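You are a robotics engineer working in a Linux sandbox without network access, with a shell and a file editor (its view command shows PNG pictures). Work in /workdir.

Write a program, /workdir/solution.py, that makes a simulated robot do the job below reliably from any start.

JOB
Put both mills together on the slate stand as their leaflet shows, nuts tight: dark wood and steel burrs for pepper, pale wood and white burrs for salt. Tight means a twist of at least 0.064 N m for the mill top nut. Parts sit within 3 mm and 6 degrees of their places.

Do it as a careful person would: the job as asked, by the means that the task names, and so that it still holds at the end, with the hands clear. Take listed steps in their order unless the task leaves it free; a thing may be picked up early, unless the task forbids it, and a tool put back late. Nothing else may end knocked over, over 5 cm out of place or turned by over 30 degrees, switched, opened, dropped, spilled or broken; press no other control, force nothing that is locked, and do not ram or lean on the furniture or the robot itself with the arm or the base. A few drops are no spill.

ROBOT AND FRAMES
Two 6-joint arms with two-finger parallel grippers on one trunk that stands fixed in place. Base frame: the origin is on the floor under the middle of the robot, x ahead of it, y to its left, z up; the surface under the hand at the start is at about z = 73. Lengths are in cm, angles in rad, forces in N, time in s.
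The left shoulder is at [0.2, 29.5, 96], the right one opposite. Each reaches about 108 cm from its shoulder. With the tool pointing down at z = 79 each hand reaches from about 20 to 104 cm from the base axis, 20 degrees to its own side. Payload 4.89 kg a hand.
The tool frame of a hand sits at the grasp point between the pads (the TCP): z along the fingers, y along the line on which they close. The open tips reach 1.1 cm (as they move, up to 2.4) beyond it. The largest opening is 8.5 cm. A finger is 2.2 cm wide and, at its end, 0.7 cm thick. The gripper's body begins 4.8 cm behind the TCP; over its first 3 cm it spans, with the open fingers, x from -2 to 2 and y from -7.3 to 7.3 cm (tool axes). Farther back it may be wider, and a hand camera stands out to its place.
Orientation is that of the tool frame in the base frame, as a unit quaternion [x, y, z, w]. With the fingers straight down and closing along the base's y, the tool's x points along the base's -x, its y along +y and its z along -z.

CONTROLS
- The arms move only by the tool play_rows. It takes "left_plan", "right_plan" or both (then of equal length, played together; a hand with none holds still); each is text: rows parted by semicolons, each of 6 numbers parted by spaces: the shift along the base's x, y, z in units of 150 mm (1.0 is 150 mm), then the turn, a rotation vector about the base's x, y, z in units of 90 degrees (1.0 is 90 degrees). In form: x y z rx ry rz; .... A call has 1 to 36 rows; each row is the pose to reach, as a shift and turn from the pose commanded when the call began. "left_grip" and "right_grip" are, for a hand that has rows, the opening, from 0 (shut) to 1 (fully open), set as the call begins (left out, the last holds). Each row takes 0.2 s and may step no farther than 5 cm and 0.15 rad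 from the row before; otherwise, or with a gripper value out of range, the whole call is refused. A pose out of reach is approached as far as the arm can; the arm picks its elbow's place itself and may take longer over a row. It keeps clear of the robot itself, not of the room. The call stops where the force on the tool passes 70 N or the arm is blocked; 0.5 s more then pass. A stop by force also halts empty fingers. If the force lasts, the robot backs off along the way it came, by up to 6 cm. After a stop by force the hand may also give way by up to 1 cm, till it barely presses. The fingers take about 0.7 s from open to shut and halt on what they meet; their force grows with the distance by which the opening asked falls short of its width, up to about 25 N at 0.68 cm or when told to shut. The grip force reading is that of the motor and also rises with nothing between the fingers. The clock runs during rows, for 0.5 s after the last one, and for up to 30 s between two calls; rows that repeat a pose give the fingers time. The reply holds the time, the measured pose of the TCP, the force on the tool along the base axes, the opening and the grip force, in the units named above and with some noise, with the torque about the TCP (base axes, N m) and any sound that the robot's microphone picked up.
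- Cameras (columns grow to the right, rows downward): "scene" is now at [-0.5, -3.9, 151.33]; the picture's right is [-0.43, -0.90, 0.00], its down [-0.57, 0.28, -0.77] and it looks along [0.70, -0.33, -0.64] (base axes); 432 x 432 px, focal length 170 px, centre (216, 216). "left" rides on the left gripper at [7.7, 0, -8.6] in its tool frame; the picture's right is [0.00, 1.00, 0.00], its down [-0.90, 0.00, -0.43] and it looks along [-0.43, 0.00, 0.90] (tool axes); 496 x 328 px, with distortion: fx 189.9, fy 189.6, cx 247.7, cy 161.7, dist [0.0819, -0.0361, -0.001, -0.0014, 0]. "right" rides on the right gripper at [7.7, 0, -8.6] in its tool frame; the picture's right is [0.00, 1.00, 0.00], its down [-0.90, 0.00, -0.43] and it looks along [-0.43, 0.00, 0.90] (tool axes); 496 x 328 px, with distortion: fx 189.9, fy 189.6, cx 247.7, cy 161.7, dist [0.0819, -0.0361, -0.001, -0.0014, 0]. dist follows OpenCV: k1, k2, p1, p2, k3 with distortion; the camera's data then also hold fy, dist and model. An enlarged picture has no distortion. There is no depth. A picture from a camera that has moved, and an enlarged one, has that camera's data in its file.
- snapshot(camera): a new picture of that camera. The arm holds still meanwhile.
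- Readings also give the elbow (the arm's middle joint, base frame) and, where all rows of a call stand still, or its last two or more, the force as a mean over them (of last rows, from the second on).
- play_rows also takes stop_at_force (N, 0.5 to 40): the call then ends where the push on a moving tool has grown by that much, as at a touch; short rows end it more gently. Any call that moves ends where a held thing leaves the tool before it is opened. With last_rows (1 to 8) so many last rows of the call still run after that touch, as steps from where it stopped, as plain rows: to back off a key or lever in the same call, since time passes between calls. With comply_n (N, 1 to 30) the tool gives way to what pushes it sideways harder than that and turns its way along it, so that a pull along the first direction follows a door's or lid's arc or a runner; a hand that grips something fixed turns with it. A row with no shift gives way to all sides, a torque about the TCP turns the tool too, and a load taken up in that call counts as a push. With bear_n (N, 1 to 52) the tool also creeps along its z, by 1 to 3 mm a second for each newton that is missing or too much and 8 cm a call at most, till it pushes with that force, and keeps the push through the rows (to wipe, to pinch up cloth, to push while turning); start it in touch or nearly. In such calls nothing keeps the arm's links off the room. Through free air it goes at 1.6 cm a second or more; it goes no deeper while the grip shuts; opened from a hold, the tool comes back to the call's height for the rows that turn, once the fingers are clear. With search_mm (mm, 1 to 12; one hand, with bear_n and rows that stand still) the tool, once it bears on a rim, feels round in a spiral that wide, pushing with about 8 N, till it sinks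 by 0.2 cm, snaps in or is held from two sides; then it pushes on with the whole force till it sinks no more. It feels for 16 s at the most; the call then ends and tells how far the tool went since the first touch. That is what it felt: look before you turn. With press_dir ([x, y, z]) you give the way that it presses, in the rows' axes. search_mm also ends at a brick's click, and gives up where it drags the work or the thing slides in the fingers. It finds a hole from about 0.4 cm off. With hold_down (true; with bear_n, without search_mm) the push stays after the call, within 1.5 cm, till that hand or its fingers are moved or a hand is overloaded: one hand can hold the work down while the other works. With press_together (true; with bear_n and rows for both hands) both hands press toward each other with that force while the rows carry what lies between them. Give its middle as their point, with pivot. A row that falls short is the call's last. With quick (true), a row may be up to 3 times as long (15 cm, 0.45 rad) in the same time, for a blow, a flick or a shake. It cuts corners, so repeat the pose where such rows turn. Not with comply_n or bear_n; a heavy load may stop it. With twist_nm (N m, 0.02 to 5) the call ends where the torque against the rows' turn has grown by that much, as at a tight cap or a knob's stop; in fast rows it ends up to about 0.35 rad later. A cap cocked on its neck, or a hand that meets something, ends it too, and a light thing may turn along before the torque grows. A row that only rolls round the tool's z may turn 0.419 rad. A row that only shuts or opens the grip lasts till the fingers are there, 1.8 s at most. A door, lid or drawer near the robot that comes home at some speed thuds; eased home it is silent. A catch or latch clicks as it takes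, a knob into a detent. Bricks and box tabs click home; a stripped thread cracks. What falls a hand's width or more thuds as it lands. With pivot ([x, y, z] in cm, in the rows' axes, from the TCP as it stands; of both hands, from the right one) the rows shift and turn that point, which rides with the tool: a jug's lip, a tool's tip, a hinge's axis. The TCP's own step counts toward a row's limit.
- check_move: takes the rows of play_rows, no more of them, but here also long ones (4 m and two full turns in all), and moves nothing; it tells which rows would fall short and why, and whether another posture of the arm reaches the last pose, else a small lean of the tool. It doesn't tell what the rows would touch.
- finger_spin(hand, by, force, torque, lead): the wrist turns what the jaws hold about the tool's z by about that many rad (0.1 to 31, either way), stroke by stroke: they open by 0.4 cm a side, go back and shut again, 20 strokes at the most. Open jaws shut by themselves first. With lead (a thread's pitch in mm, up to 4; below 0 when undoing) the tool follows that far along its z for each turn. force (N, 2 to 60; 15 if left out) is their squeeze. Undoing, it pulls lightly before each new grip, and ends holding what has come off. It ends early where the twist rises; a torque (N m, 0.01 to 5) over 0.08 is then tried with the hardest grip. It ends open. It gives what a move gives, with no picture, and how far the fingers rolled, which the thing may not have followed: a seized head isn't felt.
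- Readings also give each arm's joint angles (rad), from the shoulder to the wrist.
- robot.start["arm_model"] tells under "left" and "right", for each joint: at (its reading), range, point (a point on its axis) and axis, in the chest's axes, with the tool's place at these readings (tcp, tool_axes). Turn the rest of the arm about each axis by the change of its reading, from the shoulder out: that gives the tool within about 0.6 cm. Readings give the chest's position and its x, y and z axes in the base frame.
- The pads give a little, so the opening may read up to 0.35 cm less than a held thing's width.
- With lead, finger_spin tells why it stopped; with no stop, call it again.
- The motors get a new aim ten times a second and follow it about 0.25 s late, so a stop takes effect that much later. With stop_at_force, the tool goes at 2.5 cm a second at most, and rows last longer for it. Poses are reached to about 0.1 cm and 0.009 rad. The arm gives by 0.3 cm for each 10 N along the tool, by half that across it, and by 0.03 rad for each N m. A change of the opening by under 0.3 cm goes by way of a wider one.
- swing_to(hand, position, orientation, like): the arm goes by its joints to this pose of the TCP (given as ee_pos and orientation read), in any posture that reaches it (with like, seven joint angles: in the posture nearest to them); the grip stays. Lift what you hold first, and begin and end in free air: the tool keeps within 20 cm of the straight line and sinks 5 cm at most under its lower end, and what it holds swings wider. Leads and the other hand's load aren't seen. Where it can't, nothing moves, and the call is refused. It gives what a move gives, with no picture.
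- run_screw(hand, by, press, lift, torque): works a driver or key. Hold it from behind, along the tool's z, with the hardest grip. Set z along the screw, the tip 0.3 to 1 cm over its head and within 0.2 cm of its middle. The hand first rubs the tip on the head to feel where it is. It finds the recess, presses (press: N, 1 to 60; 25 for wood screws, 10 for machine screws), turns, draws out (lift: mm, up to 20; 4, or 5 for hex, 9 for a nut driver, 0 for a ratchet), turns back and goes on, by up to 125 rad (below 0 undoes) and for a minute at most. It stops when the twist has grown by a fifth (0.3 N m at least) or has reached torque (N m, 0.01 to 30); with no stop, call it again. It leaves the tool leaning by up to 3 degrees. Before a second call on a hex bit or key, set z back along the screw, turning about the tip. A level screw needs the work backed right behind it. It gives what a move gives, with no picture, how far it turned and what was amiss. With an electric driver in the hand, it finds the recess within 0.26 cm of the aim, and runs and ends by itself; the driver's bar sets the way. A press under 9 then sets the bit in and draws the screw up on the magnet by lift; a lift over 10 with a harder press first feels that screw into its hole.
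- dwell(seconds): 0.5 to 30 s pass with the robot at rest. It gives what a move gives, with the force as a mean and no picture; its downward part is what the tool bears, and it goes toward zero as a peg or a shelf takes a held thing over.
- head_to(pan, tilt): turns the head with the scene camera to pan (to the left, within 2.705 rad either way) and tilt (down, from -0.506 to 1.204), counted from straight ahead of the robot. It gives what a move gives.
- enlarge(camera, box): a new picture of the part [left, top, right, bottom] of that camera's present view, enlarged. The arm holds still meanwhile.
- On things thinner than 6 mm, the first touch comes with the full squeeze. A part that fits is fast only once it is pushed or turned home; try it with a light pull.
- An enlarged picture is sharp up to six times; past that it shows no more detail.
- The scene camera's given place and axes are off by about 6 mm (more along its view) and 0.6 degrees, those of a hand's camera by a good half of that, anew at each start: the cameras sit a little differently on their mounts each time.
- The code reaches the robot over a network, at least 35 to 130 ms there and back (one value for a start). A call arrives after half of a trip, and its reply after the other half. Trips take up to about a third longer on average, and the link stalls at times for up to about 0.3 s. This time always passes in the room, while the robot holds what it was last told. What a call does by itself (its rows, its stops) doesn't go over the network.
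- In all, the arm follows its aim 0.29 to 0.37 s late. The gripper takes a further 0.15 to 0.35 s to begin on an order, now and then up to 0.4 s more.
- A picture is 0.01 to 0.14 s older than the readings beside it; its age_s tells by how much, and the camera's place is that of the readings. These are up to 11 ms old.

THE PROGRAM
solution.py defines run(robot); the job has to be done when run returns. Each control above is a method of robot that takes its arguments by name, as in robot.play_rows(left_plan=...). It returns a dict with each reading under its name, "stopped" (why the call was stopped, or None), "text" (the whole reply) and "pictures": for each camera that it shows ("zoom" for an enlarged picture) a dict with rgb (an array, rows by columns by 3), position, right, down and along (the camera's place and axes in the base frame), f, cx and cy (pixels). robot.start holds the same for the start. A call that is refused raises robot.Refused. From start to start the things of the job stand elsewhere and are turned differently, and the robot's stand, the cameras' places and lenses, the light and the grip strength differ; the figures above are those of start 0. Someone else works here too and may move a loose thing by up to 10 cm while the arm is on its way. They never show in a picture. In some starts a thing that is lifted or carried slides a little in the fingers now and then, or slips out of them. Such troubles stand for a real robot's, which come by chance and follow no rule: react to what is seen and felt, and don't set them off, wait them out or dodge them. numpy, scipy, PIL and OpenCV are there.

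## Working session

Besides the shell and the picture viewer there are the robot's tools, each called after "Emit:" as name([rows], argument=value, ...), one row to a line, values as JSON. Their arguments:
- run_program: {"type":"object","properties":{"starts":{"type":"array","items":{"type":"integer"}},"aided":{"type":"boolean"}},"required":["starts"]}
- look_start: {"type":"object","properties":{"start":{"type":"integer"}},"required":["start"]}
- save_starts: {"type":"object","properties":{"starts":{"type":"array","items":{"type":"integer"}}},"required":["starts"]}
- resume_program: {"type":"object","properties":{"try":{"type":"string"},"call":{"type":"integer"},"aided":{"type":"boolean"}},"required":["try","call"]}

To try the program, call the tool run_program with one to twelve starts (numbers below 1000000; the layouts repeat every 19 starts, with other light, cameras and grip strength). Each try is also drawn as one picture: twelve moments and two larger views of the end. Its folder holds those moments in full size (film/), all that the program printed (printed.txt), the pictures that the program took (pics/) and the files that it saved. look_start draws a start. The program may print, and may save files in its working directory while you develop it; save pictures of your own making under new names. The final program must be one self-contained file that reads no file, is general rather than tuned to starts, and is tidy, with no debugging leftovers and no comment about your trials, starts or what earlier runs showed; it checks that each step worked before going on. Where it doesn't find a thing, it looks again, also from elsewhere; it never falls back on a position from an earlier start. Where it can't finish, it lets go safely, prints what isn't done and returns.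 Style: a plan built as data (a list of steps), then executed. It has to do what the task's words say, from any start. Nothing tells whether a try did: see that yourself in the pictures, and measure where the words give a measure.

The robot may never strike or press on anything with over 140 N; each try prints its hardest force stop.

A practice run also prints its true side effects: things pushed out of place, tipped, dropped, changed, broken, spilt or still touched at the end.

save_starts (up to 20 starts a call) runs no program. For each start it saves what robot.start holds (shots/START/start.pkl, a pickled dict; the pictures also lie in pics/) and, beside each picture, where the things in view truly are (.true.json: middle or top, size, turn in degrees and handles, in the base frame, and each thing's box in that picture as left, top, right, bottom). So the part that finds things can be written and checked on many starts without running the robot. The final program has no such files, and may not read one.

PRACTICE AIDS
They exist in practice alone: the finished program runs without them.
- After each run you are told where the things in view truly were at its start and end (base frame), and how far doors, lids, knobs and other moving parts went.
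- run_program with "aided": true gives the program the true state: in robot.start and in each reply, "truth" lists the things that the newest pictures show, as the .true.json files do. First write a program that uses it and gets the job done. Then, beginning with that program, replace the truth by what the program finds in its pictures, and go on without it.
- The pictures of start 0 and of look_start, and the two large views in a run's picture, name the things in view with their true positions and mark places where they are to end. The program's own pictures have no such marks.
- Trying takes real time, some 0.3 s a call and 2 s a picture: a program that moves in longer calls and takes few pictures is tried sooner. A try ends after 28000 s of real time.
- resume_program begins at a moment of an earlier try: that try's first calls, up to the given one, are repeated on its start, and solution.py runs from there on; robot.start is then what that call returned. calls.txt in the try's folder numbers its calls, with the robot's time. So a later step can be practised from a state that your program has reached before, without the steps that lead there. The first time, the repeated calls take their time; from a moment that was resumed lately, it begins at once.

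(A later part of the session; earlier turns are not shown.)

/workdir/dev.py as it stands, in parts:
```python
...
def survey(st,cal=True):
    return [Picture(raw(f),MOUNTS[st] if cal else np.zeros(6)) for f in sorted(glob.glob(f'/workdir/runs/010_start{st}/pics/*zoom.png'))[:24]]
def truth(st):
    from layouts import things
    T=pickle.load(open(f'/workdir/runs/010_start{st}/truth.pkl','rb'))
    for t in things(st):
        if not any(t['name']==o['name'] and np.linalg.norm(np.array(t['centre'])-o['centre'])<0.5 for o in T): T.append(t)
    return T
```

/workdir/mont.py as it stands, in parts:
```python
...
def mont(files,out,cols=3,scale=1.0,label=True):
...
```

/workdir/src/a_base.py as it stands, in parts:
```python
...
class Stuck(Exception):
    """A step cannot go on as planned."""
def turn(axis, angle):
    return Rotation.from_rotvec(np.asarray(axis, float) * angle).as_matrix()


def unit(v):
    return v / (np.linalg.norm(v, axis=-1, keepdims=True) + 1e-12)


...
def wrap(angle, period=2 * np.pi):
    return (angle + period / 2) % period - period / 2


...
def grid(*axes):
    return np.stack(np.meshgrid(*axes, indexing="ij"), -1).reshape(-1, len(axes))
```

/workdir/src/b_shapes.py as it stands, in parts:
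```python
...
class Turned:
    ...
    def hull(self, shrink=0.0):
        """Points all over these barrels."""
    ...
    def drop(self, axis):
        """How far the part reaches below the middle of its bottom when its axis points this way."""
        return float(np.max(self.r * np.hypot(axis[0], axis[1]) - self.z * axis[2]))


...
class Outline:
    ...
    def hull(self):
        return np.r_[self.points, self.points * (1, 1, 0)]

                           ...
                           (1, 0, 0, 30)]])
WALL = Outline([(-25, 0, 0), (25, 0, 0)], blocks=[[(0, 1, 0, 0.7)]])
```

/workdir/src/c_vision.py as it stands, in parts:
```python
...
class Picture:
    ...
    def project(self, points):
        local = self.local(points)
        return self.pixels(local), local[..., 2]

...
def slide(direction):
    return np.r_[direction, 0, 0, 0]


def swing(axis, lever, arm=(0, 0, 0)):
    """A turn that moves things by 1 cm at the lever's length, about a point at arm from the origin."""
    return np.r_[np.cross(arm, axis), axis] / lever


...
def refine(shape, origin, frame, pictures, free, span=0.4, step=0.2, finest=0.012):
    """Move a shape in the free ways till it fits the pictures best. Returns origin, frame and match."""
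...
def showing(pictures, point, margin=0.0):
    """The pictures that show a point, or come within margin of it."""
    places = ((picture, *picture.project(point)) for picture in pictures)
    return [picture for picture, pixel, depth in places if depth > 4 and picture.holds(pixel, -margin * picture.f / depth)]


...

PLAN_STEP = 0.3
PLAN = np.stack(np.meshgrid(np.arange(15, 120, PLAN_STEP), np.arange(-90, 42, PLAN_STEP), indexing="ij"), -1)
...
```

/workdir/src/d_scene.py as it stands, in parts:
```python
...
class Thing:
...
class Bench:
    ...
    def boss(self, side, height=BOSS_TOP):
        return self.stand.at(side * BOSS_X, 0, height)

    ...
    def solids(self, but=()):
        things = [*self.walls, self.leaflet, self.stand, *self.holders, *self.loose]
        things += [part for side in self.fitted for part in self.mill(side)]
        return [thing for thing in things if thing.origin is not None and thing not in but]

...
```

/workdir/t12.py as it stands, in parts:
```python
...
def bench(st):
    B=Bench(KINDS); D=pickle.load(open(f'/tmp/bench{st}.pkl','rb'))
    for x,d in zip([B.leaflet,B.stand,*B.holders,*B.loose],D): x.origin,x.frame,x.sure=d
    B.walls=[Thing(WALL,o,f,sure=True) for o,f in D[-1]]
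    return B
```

```bash
cd /workdir && sed -i 's/PLAN_STEP/MAP_STEP/g; s/\bPLAN\b/MAP/g' src/*.py && cat > src/e_reach.py <<'E'


# ---------------------------------------------------------------- where the right hand can go
# A pose is (x, y, z, yaw, tilt). At tilt 0 the fingers point down; above 0 the camera is on top.
# A load is the held part, given in the tool's axes.

SHOULDER = np.array([6.0, -42.0, 96.0])
HOME = np.array([55.0, -20.0, 108.0, 0.0, 0.0])
EYE, EYE_TILT = np.array([7.7, 0.0, -8.6]), rad(25.4)
EYE_AXES = turn((0, 1, 0), -EYE_TILT) @ turn(UP, np.pi / 2)
PAD = 1.1           # half the width of a finger
GAPE = 1.2          # by which the fingers open wider than a part
BACK = 6.5          # from which the fingers approach a part
LIFT = 3.0          # by which a part is raised before it is carried
YAWS = rad(np.arange(-220, 221, 10))
TILTS = rad(sorted(np.arange(-50, 66, 5), key=abs))


def frames_of(poses):
    (cy, ct), (sy, st) = np.cos(poses[..., 3:].T), np.sin(poses[..., 3:].T)
    return np.array([[-cy * ct, -sy * ct, st], [-sy, cy, 0 * sy], [-cy * st, -sy * st, -ct]]).T


def poses_at(point, held, yaws, tilts):
    """The poses that bring a point of the tool to a point in the room."""
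    angles = grid(np.atleast_1d(yaws), np.atleast_1d(tilts))
    poses = np.c_[np.zeros((len(angles), 3)), angles]
    poses[:, :3] = point - frames_of(poses) @ held
    return poses


def shifted(poses, shift):
    return poses + np.concatenate([shift, 0 * np.asarray(shift)[..., :2]], -1)


def tip_reach(width):
    return np.sqrt(5.75 ** 2 - (width / 2 - 0.55) ** 2) - 3.3


def hand_balls(width):
    """Balls (x, y, z, radius) that cover the gripper and its camera."""
    finger = [(x, 0.35, -0.35, 0.35) for x in (-0.75, 0, 0.75)] + [(x, y, 0, 0) for x in (-PAD, PAD) for y in (0, 0.7)]
    finger += [(x, 0.7, z, 0.72) for x in (-0.45, 0.45) for z in (-1.2, -2.2, -3.2)]
    finger += [(0, 1.2, -4.1, 1.15), (-0.4, 1.9, -5.1, 1.25), (0.4, 1.9, -5.1, 1.25)]
    finger = np.array(finger) + (0, width / 2, tip_reach(width), 0)
    side = np.r_[finger, [(0, 3.6 + width / 4, -5.6, 1.6), (0, 5.2, -7.8, 2.0), (0, 2.2, -7, 2.1), (0, 3.2, -9.6, 2.4)]]
    middle = [(0, 0, -7, 2.1), (8.1, 0, -10, 3.0), (4.8, 0, -12, 2.4), (-4.2, 0, -10.2, 2.7)]
    middle += [(0, 0, z, 4.3) for z in (-12, -15, -18)] + [(0, 0, -21, 5.2), (0, 0, -24.2, 5.8), (0, 0, -27.5, 5.2)]
    return np.r_[side, side * (1, -1, 1, 1), middle]


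def arm_balls(poses, frames):
    """Centres and radii of balls round the wrist and the forearm, and whether the joints allow each pose."""
    wrist = poses[:, :3] - 24.2 * frames[..., 2] - SHOULDER
    out = np.maximum(np.hypot(wrist[:, 0], wrist[:, 1]), 14)
    pan = np.arctan2(wrist[:, 1], wrist[:, 0]) - np.arcsin(13.4 / out)
    ahead = np.c_[np.cos(pan), np.sin(pan), 0 * pan]
    across = np.cross(UP, ahead)
    link = np.cross(across, frames[..., 2])
    joint = wrist + 10 * unit(link)
    forward = (joint * ahead).sum(1)
    span = np.hypot(forward, joint[:, 2])
    slope = np.arctan2(joint[:, 2], forward) + np.arccos(((span + (42.5 ** 2 - 39.2 ** 2) / span) / 85).clip(-1, 1))
    elbow = 42.5 * (np.cos(slope)[:, None] * ahead + np.sin(slope)[:, None] * UP)
    roll = np.arctan2(-(frames[..., 1] * link).sum(1), (frames[..., 0] * link).sum(1))
    roll = pan - poses[:, 3] + wrap(roll - pan + poses[:, 3])
    allowed = (np.linalg.norm(link, axis=1) > 0.35) & (span > 24) & (span < 79.5) & (forward > 12) & (np.abs(roll) < 2.9)
    end = joint - 12.7 * across
    centres = [(wrist + joint) / 2, joint + 2 * across, joint - 6 * across, end - 2 * across, elbow]
    centres += [end + (elbow - end) * share for share in (0.17, 0.34, 0.51, 0.68, 0.85)]
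    return SHOULDER + np.stack(centres, 1), np.array([5.5, 6, 5.5, 6.5, 8.5, 5.5, 5.5, 5.5, 5.5, 6.5]), allowed


def gaps(poses, width, things, load=None):
    """For each pose, how far the arm stays from the table, from the rest of the robot and from each thing."""
    shape, poses = poses.shape[:-1], poses.reshape(-1, 5)
    frames, balls = frames_of(poses), hand_balls(width)
    if load:
        balls = np.r_[balls, np.insert(load.origin + load.shape.hull() @ load.frame.T, 3, 0, axis=1)]
    centres, radii, allowed = arm_balls(poses, frames)
    hand = poses[:, None, :3] + balls[:, :3] @ frames.transpose(0, 2, 1)
    robot = np.minimum(hand[..., 0] - 16, 40 - hand[..., 1]) - balls[:, 3]
    centres, radii = np.concatenate([hand, centres], 1), np.r_[balls[:, 3], radii]
    found = [(centres[..., 2] - TABLE - radii).min(1), np.where(allowed, robot.min(1), -9)]
    lowest = (centres[..., 2] - radii).min(0)
    for thing in things:
        near = lowest < (thing.origin[2] + thing.shape.height + thing.shape.radius + 3 if thing.kind else np.inf)
        found.append((thing.distance(centres[:, near]) - radii[near]).min(1, initial=9))
    return np.stack(found, -1).reshape(*shape, -1)


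def crowding(room):
    """A cost that grows as the gaps close, and has no bound where one is too small."""
    return np.where(room.min(-1) < 0.1, np.inf, ((1.3 - room).clip(0) ** 2).sum(-1))


def route(start, goal, width, things, load=None, detour=True):
    """The lowest clear way from one pose to another: up, across and down."""
    needed = np.minimum(gaps(np.array([start, goal]), width, things, load).min(0) - 0.1, 1.5)
    for top in np.arange(min(start[2], goal[2]), 125, 1.5):
        corners = [start, shifted(start, UP * max(top - start[2], 0)), shifted(goal, UP * max(top - goal[2], 0)), goal]
        path = np.concatenate([np.linspace(a, b, int(np.linalg.norm((b - a) * (1, 1, 1, 15, 15)) / 0.7) + 2)
                               for a, b in itertools.pairwise(corners)])
        if (gaps(path, width, things, load) >= needed).all():
            return corners[1:]
    if not detour:
        raise Stuck("there is no clear way for the hand")
    first, second = (np.r_[HOME[:3], np.clip(pose[3], -2.2, 2.2), 0] for pose in (start, goal))
    return route(start, first, width, things, load, False) + [second] + route(second, goal, width, things, load, False)


def viewpoints(point, size, wishes, things, blinds, width, load=None):
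    """Clear poses from which the camera sees a point, near to the wished (yaw, elevation, distance) and unlike each other."""
    chosen = []
    for yaw, elevation, distance in wishes:
        aim = EYE + distance * EYE_AXES @ unit(np.array([0, -0.1, 1]))
        tilt = elevation - np.pi / 2 + EYE_TILT - 0.1
        poses = np.concatenate([poses_at(point, EYE + (aim - EYE) * far, YAWS, tilt + rad([0, 12, 25]))
                                for far in (1, 1.4)])
        sight = poses[:, :3] + frames_of(poses) @ EYE - point
        line = point + sight[:, None] * np.linspace(0.05, 0.8, 24)[:, None]
        hidden = sum((1 - thing.distance(line).min(1) / size).clip(0, 2) for thing in blinds)
        cost = np.abs(poses[:, 3] - yaw) + 2 * (poses[:, 4] - tilt) + np.linalg.norm(sight, axis=1) / distance + 2 * hidden
        for _, other in chosen:
            cost += 6 * (0.7 - np.arccos((unit(sight) @ other).clip(-1, 1))).clip(0)
        cost[gaps(poses, width, things, load).min(1) < 1.8] = np.inf
        best = np.argmin(cost)
        if np.isfinite(cost[best]):
            chosen.append((poses[best], unit(sight[best])))
    return [pose for pose, _ in chosen]


def seating(part, frame):
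    """The load that a part makes for a tool turned this way, and the length along which the pads then hold it."""
    kind, tip = part.kind, tip_reach(part.kind.width)
    axis, up = part.axis @ frame, frame[2]
    touch = grid(np.arange(-1, 1.01, 0.1), [0], np.arange(tip - 3, tip + 0.5, 0.05))
    origins = touch - axis * np.mean(kind.band)
    line = origins[:, None] + np.linspace(*kind.band, 12)[:, None] * axis
    inside = np.minimum(PAD - np.abs(line[..., 0]), 1.9 - np.abs(line[..., 2] - tip + 1.9))
    held = np.minimum((inside / 0.3).clip(0, 1).mean(1) * np.ptp(kind.band), 2.0)
    corners = np.array([(-PAD, 0, tip), (PAD, 0, tip)]) - origins[:, None]
    allowed = ((corners @ axis).min(1) >= kind.reach) & ((corners @ up).min(1) + part.shape.drop(part.axis) >= 0.17)
    wanted = np.array([0, 0, tip - 1.0])
    best = np.argmax(np.where(allowed, held - 0.03 * np.linalg.norm(touch - wanted, axis=1), -9))
    return Thing(part.shape, origins[best], frame.T @ part.frame, kind), held[best] * allowed[best]


def pitch_of(load):
    """The tilt of the tool at which its load stands upright."""
    return float(np.arctan2(load.axis[0], -load.axis[2]))


def grasps(part, things):
    """For each way of holding a part, the best pose to take it from: (cost, pose, load)."""
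    kind, others = part.kind, [thing for thing in things if thing is not part]
    level = abs(part.axis[2]) > 0.995
    sides = [YAWS] if level else [np.arctan2(part.axis[1], part.axis[0]) + np.pi * np.array(k) for k in ((0,), (-1, 1))]
    for tilt, yaws in itertools.product(TILTS, sides):
        load, held = seating(part, frames_of(np.r_[0, 0, 0, yaws[0], tilt]))
        if held < 0.25:
            continue
        poses = poses_at(part.origin, load.origin, yaws, tilt)
        approach = shifted(poses[:, None], -frames_of(poses)[:, None, :, 2] * np.linspace(0, BACK, 6)[:, None])
        lift = shifted(poses[:, None], np.linspace(0, LIFT, 3)[:, None] * UP)
        cost = crowding(gaps(approach, kind.width + GAPE, things).min(1)[:, 1:])
        cost += 0.3 * crowding(gaps(lift, kind.width, others).min(1)) + 0.08 * np.abs(poses[:, 3])
        best = np.argmin(cost)
        if np.isfinite(cost[best]):
            yield cost[best] + 2 * abs(tilt) + 0.4 / held, poses[best], load


def release(load, seat, things, yaws=YAWS):
    """The best pose in which to let a load go over its seat, after lowering it upright: (cost, pose)."""
    kind = load.kind
    rises = np.r_[np.arange(max(TABLE + ROD_TIP + 2 - seat[2], 4), 0.4, -0.5), 0.3, 0.15, 0]
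    poses = shifted(poses_at(seat, load.origin, yaws, pitch_of(load))[:, None], rises[:, None] * UP)
    room = np.minimum(*(gaps(poses, width, things) for width in (kind.width, kind.width + GAPE)))
    cost = crowding(np.minimum.accumulate(room, 1)) + 0.08 * np.abs(poses[..., 3]) + 0.2 * rises
    cost += np.where(rises > kind.fall, np.inf, np.where(rises > 0, 1.5 - 1.2 * (kind.fall > 1), 0))
    best = np.unravel_index(np.argmin(cost), cost.shape)
    return cost[best], poses[best]
E
cat > t15.py <<'E'
from t12 import *
for st in map(int,sys.argv[1:]):
    B=bench(st); t=time.time()
    order=[(FOOT_RING,FOOT_RING),(STEEL_SHAFT,WHITE_SHAFT),(STEEL_RING,WHITE_RING),(BURR_SPRING,)*2,(DARK_BODY,PALE_BODY),(TOP_BEARING,)*2,(DARK_HEAD,PALE_HEAD),(TOP_NUT,)*2]
    out=[]
    for pair in order:
        for side,kind in zip((-1,1),pair):
            part=next((p for p in B.loose if p.kind is kind and p.sure),None)
            if part:
                best=(np.inf,None,None,None)
                for cost,pose,load in grasps(part,B.solids()):
                    if cost<best[0] and abs(pitch_of(load))<rad(80):
                        c,rp=release(load,B.boss(side,kind.seat),B.solids([part]))
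                        if cost+c<best[0]: best=(cost+c,pose,load,rp)
                c,pose,load,rp=best
                if pose is None: out.append(kind.name+' NONE')
                else:
                    rise=(rp[:3]+frames_of(rp)@load.origin)[2]-TABLE-kind.seat
                    out.append(f'{kind.name[:14]} c{c:.1f} y{np.degrees(pose[3]):.0f} t{np.degrees(pose[4]):.0f}>y{np.degrees(rp[3]):.0f} r{rise:.2f}')
                B.loose.remove(part)
            B.fitted.setdefault(side,[]).append(kind)
    print(st,round(time.time()-t),'; '.join(out))
E
export OMP_NUM_THREADS=1; ls /tmp/bench*; (python t15.py 0 1 2 3 & python t15.py 4 9 11 7; wait)
```

```text
/tmp/bench0.pkl
/tmp/bench1.pkl
/tmp/bench10.pkl
/tmp/bench11.pkl
/tmp/bench2.pkl
/tmp/bench3.pkl
/tmp/bench4.pkl
/tmp/bench5.pkl
/tmp/bench6.pkl
/tmp/bench7.pkl
/tmp/bench8.pkl
/tmp/bench9.pkl
0 72 foot ring c2.8 y60 t15>y0 r0.00; foot ring c2.2 y0 t0>y0 r0.00; steel burr sha c0.7 y0 t0>y0 r0.00; white burr sha c0.7 y0 t0>y0 r0.00; steel burr rin c2.9 y0 t0>y0 r6.30; white burr rin c2.9 y0 t0>y0 r6.30; spring c4.1 y-80 t-40>y0 r1.10; spring c4.5 y96 t15>y-30 r4.10; dark body c1.1 y0 t0>y0 r0.00; pale body c1.9 y-80 t-20>y0 r0.00; top bearing c3.7 y0 t0>y0 r0.30; top bearing c4.7 y-60 t-25>y0 r0.30; dark head c1.4 y0 t0>y0 r-0.00; pale head c1.8 y-20 t-5>y0 r-0.00; top nut c3.7 y-90 t-25>y0 r0.00; top nut c2.5 y0 t0>y0 r0.00
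1 77 foot ring c2.2 y0 t0>y0 r0.00; foot ring c2.2 y0 t0>y0 r0.00; steel burr sha c0.7 y0 t0>y0 r0.00; white burr sha c0.7 y0 t0>y0 r0.00; steel burr rin c3.0 y-30 t0>y0 r6.30; white burr rin c3.0 y-40 t0>y0 r6.30; spring NONE; spring c3.1 y0 t0>y0 r3.60; dark body c1.1 y0 t0>y0 r0.00; pale body c1.6 y-90 t-10>y0 r0.00; top bearing c3.7 y0 t0>y0 r0.30; top bearing c3.7 y10 t0>y0 r0.30; dark head c1.4 y0 t0>y0 r-0.00; pale head c2.7 y-60 t-20>y0 r-0.00; top nut c2.7 y40 t0>y0 r0.00; top nut c2.5 y0 t0>y0 r0.00
2 91 foot ring c2.2 y0 t0>y0 r0.00; foot ring c2.2 y0 t0>y0 r0.00; steel burr sha c0.7 y0 t0>y0 r0.00; white burr sha c0.7 y0 t0>y0 r0.00; steel burr rin c2.9 y0 t0>y0 r6.30; white burr rin c3.2 y30 t30>y0 r1.80; spring c3.1 y0 t0>y0 r3.60; spring c3.6 y-60 t-25>y0 r1.10; dark body c1.1 y0 t0>y0 r0.00; pale body c1.3 y-10 t-5>y0 r0.00; top bearing c3.7 y0 t0>y0 r0.30; top bearing c3.7 y0 t0>y0 r0.30; dark head c1.4 y0 t0>y0 r-0.00; pale head c3.3 y90 t35>y0 r-0.00; top nut c2.5 y0 t0>y0 r0.00; top nut c2.5 y0 t0>y0 r0.00
3 102 foot ring c2.2 y0 t0>y0 r0.00; foot ring c2.2 y0 t0>y0 r0.00; steel burr sha c0.7 y0 t0>y0 r0.00; white burr sha c0.7 y0 t0>y0 r0.00; steel burr rin c2.9 y0 t0>y0 r6.30; white burr rin c3.1 y0 t-5>y0 r6.30; spring c3.1 y0 t0>y0 r3.60; spring c3.8 y0 t15>y0 r3.60; dark body c1.1 y0 t0>y0 r0.00; pale body c1.9 y-50 t-20>y0 r0.00; top bearing c3.7 y0 t0>y0 r0.30; top bearing c3.7 y0 t0>y0 r0.30; dark head c1.4 y0 t0>y0 r-0.00; pale head c2.7 y-70 t-20>y0 r-0.00; top nut c5.1 y90 t55>y-10 r0.00; top nut c2.5 y0 t0>y0 r0.00
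4 77 foot ring c2.6 y-50 t-10>y0 r0.00; foot ring c2.2 y30 t0>y0 r0.00; steel burr sha c0.7 y0 t0>y0 r0.00; white burr sha c0.7 y0 t0>y0 r0.00; steel burr rin c2.9 y0 t0>y0 r6.30; white burr rin c2.9 y0 t0>y0 r6.30; spring c3.1 y0 t0>y0 r3.60; spring c3.1 y0 t0>y0 r3.60; dark body c1.1 y0 t0>y0 r0.00; pale body c2.4 y-70 t-35>y0 r0.00; top bearing NONE; top bearing c3.8 y40 t0>y0 r0.30; dark head c1.4 y0 t0>y0 r-0.00; pale head NONE; top nut c2.6 y10 t0>y0 r0.00; top nut c2.5 y0 t0>y0 r0.00
9 97 foot ring c2.2 y0 t0>y0 r0.00; foot ring c2.2 y0 t0>y0 r0.00; steel burr sha c0.7 y0 t0>y0 r0.00; white burr sha c0.7 y0 t0>y0 r0.00; steel burr rin c2.9 y0 t0>y0 r6.30; white burr rin c2.9 y0 t0>y0 r6.30; spring c3.1 y0 t0>y0 r3.60; spring c3.1 y0 t0>y0 r3.60; dark body c1.1 y0 t0>y0 r0.00; pale body c1.7 y-50 t-15>y-10 r0.00; top bearing c3.7 y0 t0>y0 r0.30; top bearing c4.0 y-50 t-5>y0 r0.30; dark head c1.8 y20 t5>y0 r-0.00; pale head c2.9 y-60 t-25>y0 r-0.00; top nut c2.5 y0 t0>y0 r0.00; top nut c2.5 y0 t0>y0 r0.00
11 101 foot ring c2.2 y0 t0>y0 r0.00; foot ring c2.2 y0 t0>y0 r0.00; steel burr sha c0.7 y0 t0>y0 r0.00; white burr sha c0.7 y0 t0>y0 r0.00; steel burr rin c2.9 y0 t0>y0 r6.30; white burr rin c2.9 y0 t0>y0 r6.30; spring c3.7 y60 t25>y-30 r1.10; spring c3.1 y0 t0>y0 r3.60; dark body c1.1 y0 t0>y0 r0.00; pale body c2.4 y70 t35>y0 r0.00; top bearing c3.7 y0 t0>y0 r0.30; top bearing c3.7 y0 t0>y0 r0.30; dark head c1.4 y0 t0>y0 r-0.00; pale head c2.1 y0 t10>y0 r-0.00; top nut c2.5 y0 t0>y0 r0.00; top nut c2.5 y0 t0>y0 r0.00
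7 109 foot ring c2.2 y0 t0>y0 r0.00; foot ring c2.7 y-70 t-10>y0 r0.00; steel burr sha c0.7 y0 t0>y0 r0.00; white burr sha c0.7 y0 t0>y0 r0.00; steel burr rin c2.9 y0 t0>y0 r6.30; white burr rin c3.4 y-100 t-30>y0 r2.30; spring c3.2 y10 t0>y0 r3.60; spring c3.1 y0 t0>y0 r3.60; dark body c1.1 y0 t0>y0 r0.00; pale body c2.2 y-70 t-30>y0 r0.00; top bearing c3.8 y30 t0>y0 r0.30; top bearing c4.1 y0 t10>y0 r0.30; dark head c1.4 y0 t0>y0 r-0.00; pale head c1.4 y0 t0>y0 r-0.00; top nut c2.5 y0 t0>y0 r0.00; top nut c2.7 y50 t0>y0 r0.00
```

```bash
cd /workdir && export OMP_NUM_THREADS=1; (python t12.py 0 1 2 3 4 5 > /tmp/a.txt & python t12.py 6 7 8 9 10 11 > /tmp/b.txt; wait); cat /tmp/a.txt /tmp/b.txt; python - <<'E'
from t12 import *
for st in (1,4):
    B=bench(st); print(st,[(w.origin.round(1),round(np.degrees(w.yaw))) for w in B.walls],B.leaflet.origin,np.degrees(B.leaflet.yaw),[(h.origin,np.degrees(h.yaw)) for h in B.holders])
    print([(t['name'],t['centre']) for t in truth(st) if 'spring' in t['name'] or 'bearing' in t['name'] or 'salt' in t['name']])
E
```

```text
0 t [ 4.  6.  3. 35.] walls [[62.1, -60.6]] leaf True stand (array([-0.05,  0.05]), np.float64(0.5)) hold [90, -85]
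     16 ['spring [55.7 13.2 73.6] d0.09 m1.30 z0.0', 'top nut [ 68.4 -49.8  73.8] d32.78 m2.07 z1.0']
1 t [ 3.  8.  4. 39.] walls [[57.3, -60.9]] leaf True stand (array([-0.01,  0.02]), np.float64(0.3)) hold [90, -90]
     16 ['spring [ 47.3 -12.4  74.1] d0.14 m1.22 z1.0', 'spring [ 48.5 -33.9  75.1] d21.67 m1.03 z0.0', 'top nut [ 65.  -36.1  73.8] d34.42 m1.94 z1.0']
2 t [ 3.  6.  3. 28.] walls [[55.8, -65.7]] leaf True stand (array([-0.11, -0.04]), np.float64(-0.5)) hold [-90, 90]
     16 ['top nut [ 53.6 -30.4  73.8] d15.28 m1.90 z1.0']
3 t [ 4.  5.  3. 24.] walls [[74.1, -70.2]] leaf True stand (array([0.08, 0.09]), np.float64(-0.2)) hold [86, -90]
     17 []
4 t [ 2.  5.  2. 16.] walls [[59.7, -60.9]] leaf True stand (array([-0.09, -0.04]), np.float64(0.3)) hold [92, -90]
     17 []
5 t [ 3.  4.  3. 26.] walls [[57.0, -60.9], [99.6, -36.6]] leaf True stand (array([-0.01, -0.05]), np.float64(-0.3)) hold [92, -82]
     17 []
6 t [ 4.  7.  3. 38.] walls [[57.9, -60.6]] leaf True stand (array([0.03, 0.04]), np.float64(-0.0)) hold [90, -89]
     16 ['spring [ 73.8 -59.2  74.1] d0.13 m1.25 z1.0', 'top nut [ 43.1 -27.3  73.8] d9.47 m2.02 z1.0']
7 t [ 4.  7.  4. 28.] walls [[56.4, -65.7], [99.9, 21.9]] leaf True stand (array([-0.19, -0.03]), np.float64(-0.5)) hold [-94, 90]
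     16 ['top nut [ 57.8 -38.9  73.8] d31.45 m1.82 z1.0']
8 t [ 4.  7.  4. 29.] walls [[55.2, -65.7]] leaf True stand (array([-0.04, -0.01]), np.float64(0.3)) hold [90, -86]
     16 ['spring [ 72.7 -36.5  74.1] d0.08 m1.20 z1.0', 'top nut [ 47.8 -60.8  73.8] d61.62 m2.21 z1.0']
9 t [ 4.  7.  3. 20.] walls [[64.5, -75.3]] leaf True stand (array([-0.1,  0.1]), np.float64(-0.3)) hold [-87, 91]
     16 ['top nut [ 60.3 -43.7  73.8] d42.60 m2.05 z1.0']
10 t [ 4.  5.  3. 22.] walls [[56.1, -65.7], [99.6, 15.6]] leaf True stand (array([ 0.03, -0.06]), np.float64(0.4)) hold [86, -92]
     16 ['top nut [ 59.9 -42.7  73.8] d36.04 m2.08 z1.0']
11 t [ 3.  5.  3. 23.] walls [[57.0, -65.7], [99.3, 15.0]] leaf True stand (array([-0.04, -0.  ]), np.float64(0.1)) hold [90, -90]
     16 ['top bearing [ 57.6 -37.6  73.8] d0.14 m1.26 z1.0', 'top nut [ 65.4 -37.2  73.8] d38.22 m1.65 z1.0']
1 [(array([ 57.3, -60.9,  73. ]), 0)] [ 83.025 -25.125  73.   ] -3.429718346348118 [(array([ 76.688, -32.175,  73.   ]), np.float64(89.84165005577763)), (array([ 75.375, -15.338,  73.   ]), np.float64(-90.46529162018531))]
[('burr spring', [47.3, -12.3, 74.1]), ('top bearing', [68.0, -3.1, 73.8]), ('burr spring', [73.5, -30.2, 74.1]), ('salt mill body', [41.8, -47.4, 76.8]), ('top bearing', [55.6, -26.7, 73.8]), ('salt mill head', [71.5, -47.3, 74.7])]
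4 [(array([ 59.7, -60.9,  73. ]), 0)] [ 91.65 -18.45  73.  ] -1.7851408268259414 [(array([ 86.4  , -31.425,  73.   ]), np.float64(92.0)), (array([ 86.55, -13.8 ,  73.  ]), np.float64(-89.84165005577766))]
[('burr spring', [56.7, -2.8, 74.1]), ('top bearing', [72.5, -10.3, 73.8]), ('burr spring', [82.0, -14.4, 74.1]), ('salt mill body', [52.4, -54.8, 76.8]), ('top bearing', [75.1, -58.9, 73.8]), ('salt mill head', [98.5, -48.0, 74.7])]
```

```bash
cd /workdir && export OMP_NUM_THREADS=1; python - <<'E'
from t12 import *
ims=[]
for st,X in ((4,(75.1,-58.9,73.8)),(4,(98.5,-48,74.7)),(1,(73.5,-30.2,74.1)),(1,(48.5,-33.9,75.1))):
    ps=survey(st); X=np.array(X)
    near=sorted(showing(ps,X),key=lambda p:np.linalg.norm(p.eye-X))
    for p in (near+near)[:3]:
        u=p.project(X)[0]; im=cv2.getRectSubPix(p.rgb[:,:,::-1].copy(),(200,130),tuple(map(float,u)))
        ims.append(cv2.resize(im,None,fx=2,fy=2,interpolation=cv2.INTER_CUBIC))
mont(ims,'pics/a.png',3)
E
```

```text
(no output)
```

View /workdir/pics/a.png

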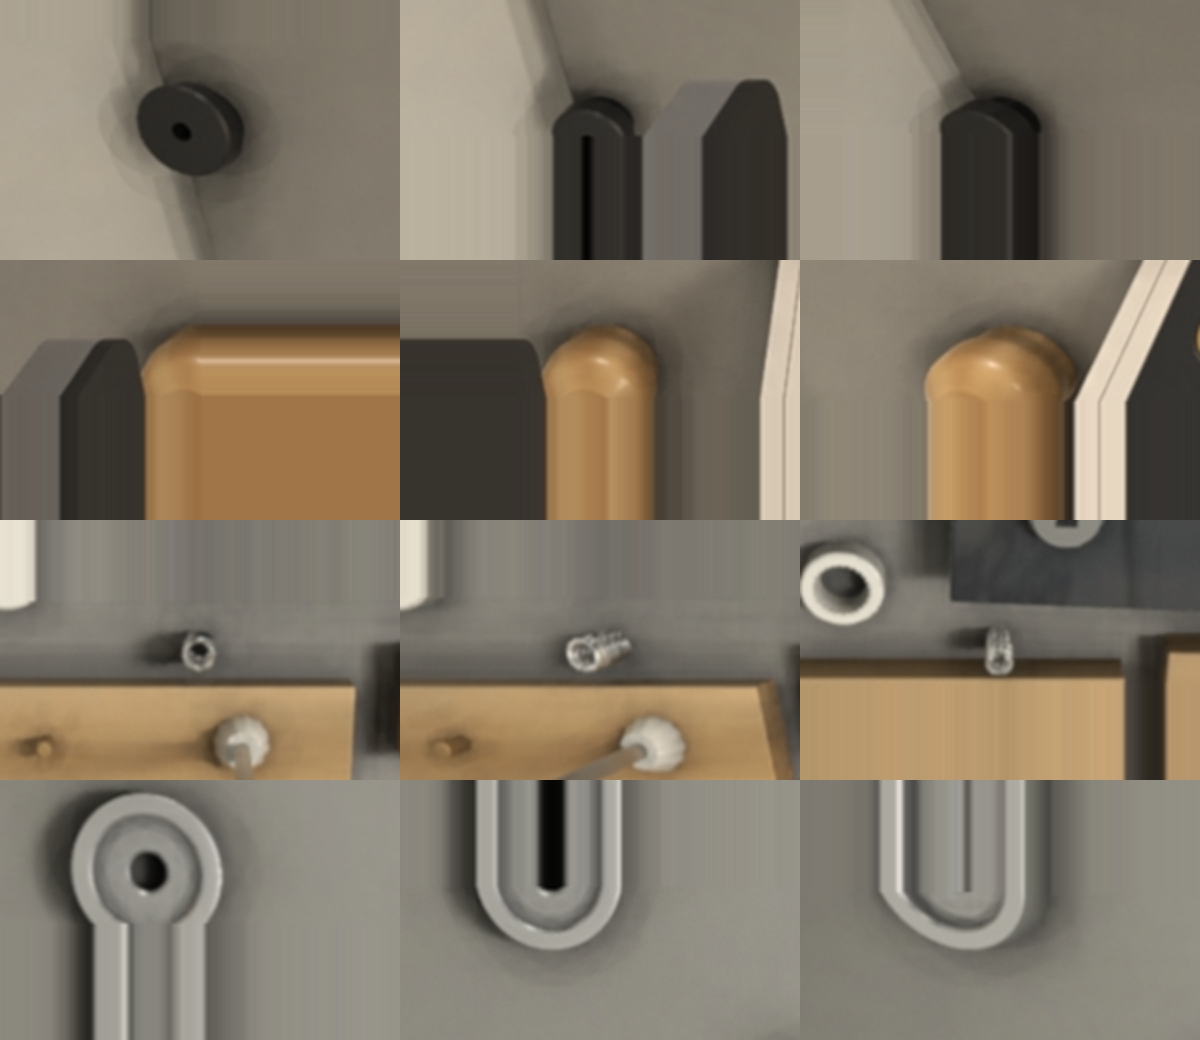

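```bash
cd /workdir && export OMP_NUM_THREADS=1; python - <<'E'
import re
s=open('src/e_reach.py').read()
s=s.replace('''    centres = [(wrist + joint) / 2, joint + 2 * across, joint - 6 * across, end - 2 * across, elbow]
    centres += [end + (elbow - end) * share for share in (0.17, 0.34, 0.51, 0.68, 0.85)]
    return SHOULDER + np.stack(centres, 1), np.array([5.5, 6, 5.5, 6.5, 8.5, 5.5, 5.5, 5.5, 5.5, 6.5]), allowed''',
'''    centres = [(wrist + joint) / 2, joint + unit(link), *(joint - way * across for way in (0, 5, 10, 14.7))]
    centres += [end + (elbow - end) * share for share in np.linspace(0.1, 0.9, 7)] + [elbow]
    return SHOULDER + np.stack(centres, 1), np.array([4.8] * 13 + [6.5]), allowed''')
s=s.replace("[(0, 0, z, 4.3) for z in (-12, -15, -18)] + [(0, 0, -21, 5.2), (0, 0, -24.2, 5.8), (0, 0, -27.5, 5.2)]","[(0, 0, z, 4.4) for z in (-12, -15)] + [(0, 0, z, 4.8) for z in (-18.5, -22, -26.2)]")
open('src/e_reach.py','w').write(s)
s=open('src/b_shapes.py').read()
s=s.replace("blocks=[[(0, 1, 0, 0.7)]]","blocks=[[(0, 1, 0, 0.05)]]")
open('src/b_shapes.py','w').write(s)
E
python - <<'E'
from t12 import *
for st in range(12):
    B=bench(st); ps=survey(st); out=[]
    for w in B.walls:
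        o,F,s=refine(WALL,w.origin,w.frame,ps,[slide(w.frame[:,1]),swing(UP,25)],0.6,0.15,0.02)
        out.append((o[:2].round(2).tolist(),round(float(np.degrees(np.arctan2(F[1,0],F[0,0]))),2),round(s,2)))
    print(st,out)
B=bench(4); B.walls[0].origin[1]=-60.6
for kind,n in ((PALE_HEAD,6),(TOP_BEARING,5)):
    B.fitted={-1:[FOOT_RING,STEEL_SHAFT,DARK_BODY,DARK_HEAD],1:[FOOT_RING,STEEL_SHAFT,DARK_BODY]}
    part=min([p for p in B.loose if p.kind is kind],key=lambda p:p.origin[1])
    things=[t for t in B.solids() if t not in B.loose or t.kind in (TOP_NUT,)]
    res=[]
    for tilt in rad(np.arange(-60,76,5)):
        load,held=seating(part,frames_of(np.r_[0,0,0,0,tilt]))
        poses=poses_at(part.origin,load.origin,rad(np.arange(-220,221,5)),tilt)
        g=gaps(poses,kind.width+GAPE,things)
        g[:,0]+=0.5
        for k in np.argsort(-g.min(1))[:1]: res.append((g[k].min().round(2),round(np.degrees(poses[k,3])),round(np.degrees(tilt)),round(held,2),g[k,:4].round(2)))
    for r in sorted(res,key=lambda r:-r[0])[:6]: print(r)
E
```

```text
0 [([62.1, -60.11], 0.09, 0.61)]
1 [([57.3, -60.86], 0.0, 0.53)]
2 [([55.8, -65.74], -0.17, 0.49)]
3 [([74.1, -70.13], 0.09, 0.67)]
4 [([59.7, -60.94], -0.09, 0.33)]
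5 [([57.0, -60.86], 0.0, 0.49), ([99.75, -36.6], 89.91, 0.5)]
6 [([57.9, -60.08], 0.0, 0.6)]
7 [([56.4, -65.74], -0.09, 0.5), ([99.79, 21.9], 90.26, 0.46)]
8 [([55.2, -65.78], 0.09, 0.54)]
9 [([64.5, -75.53], -0.26, 0.5)]
10 [([56.1, -65.7], -0.09, 0.48), ([99.86, 15.6], 90.17, 0.45)]
11 [([57.0, -65.59], 0.09, 0.45), ([99.64, 15.01], 90.4, 0.32)]
(np.float64(0.47), -45, -20, np.float64(1.0), array([ 1.26, 70.99,  0.72,  0.47]))
(np.float64(0.47), 135, 20, np.float64(1.0), array([ 1.26, 70.99,  0.72,  0.47]))
(np.float64(0.04), -55, -15, np.float64(1.0), array([ 1.29, 73.27,  0.04,  0.62]))
(np.float64(0.04), 125, 15, np.float64(1.0), array([ 1.29, 73.55,  0.04,  0.06]))
(np.float64(-0.03), -30, -25, np.float64(1.0), array([ 1.24, 67.57,  0.06, -0.03]))
(np.float64(-0.03), 150, 25, np.float64(1.0), array([ 1.24, 67.57,  0.06, -0.03]))
(np.float64(0.52), 90, 60, np.float64(0.56), array([ 1.39, 51.78,  0.52,  9.  ]))
(np.float64(0.39), 90, 55, np.float64(0.57), array([ 1.39, 51.78,  0.39,  9.  ]))
(np.float64(0.31), -90, -50, np.float64(0.58), array([ 0.91, 51.78,  0.31,  9.  ]))
(np.float64(0.31), 90, 50, np.float64(0.58), array([ 1.42, 51.78,  0.31,  9.  ]))
(np.float64(0.2), -90, -45, np.float64(0.59), array([ 1.43, 51.78,  0.2 ,  9.  ]))
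(np.float64(0.2), 90, 45, np.float64(0.59), array([ 1.43, 51.78,  0.2 ,  9.  ]))
```

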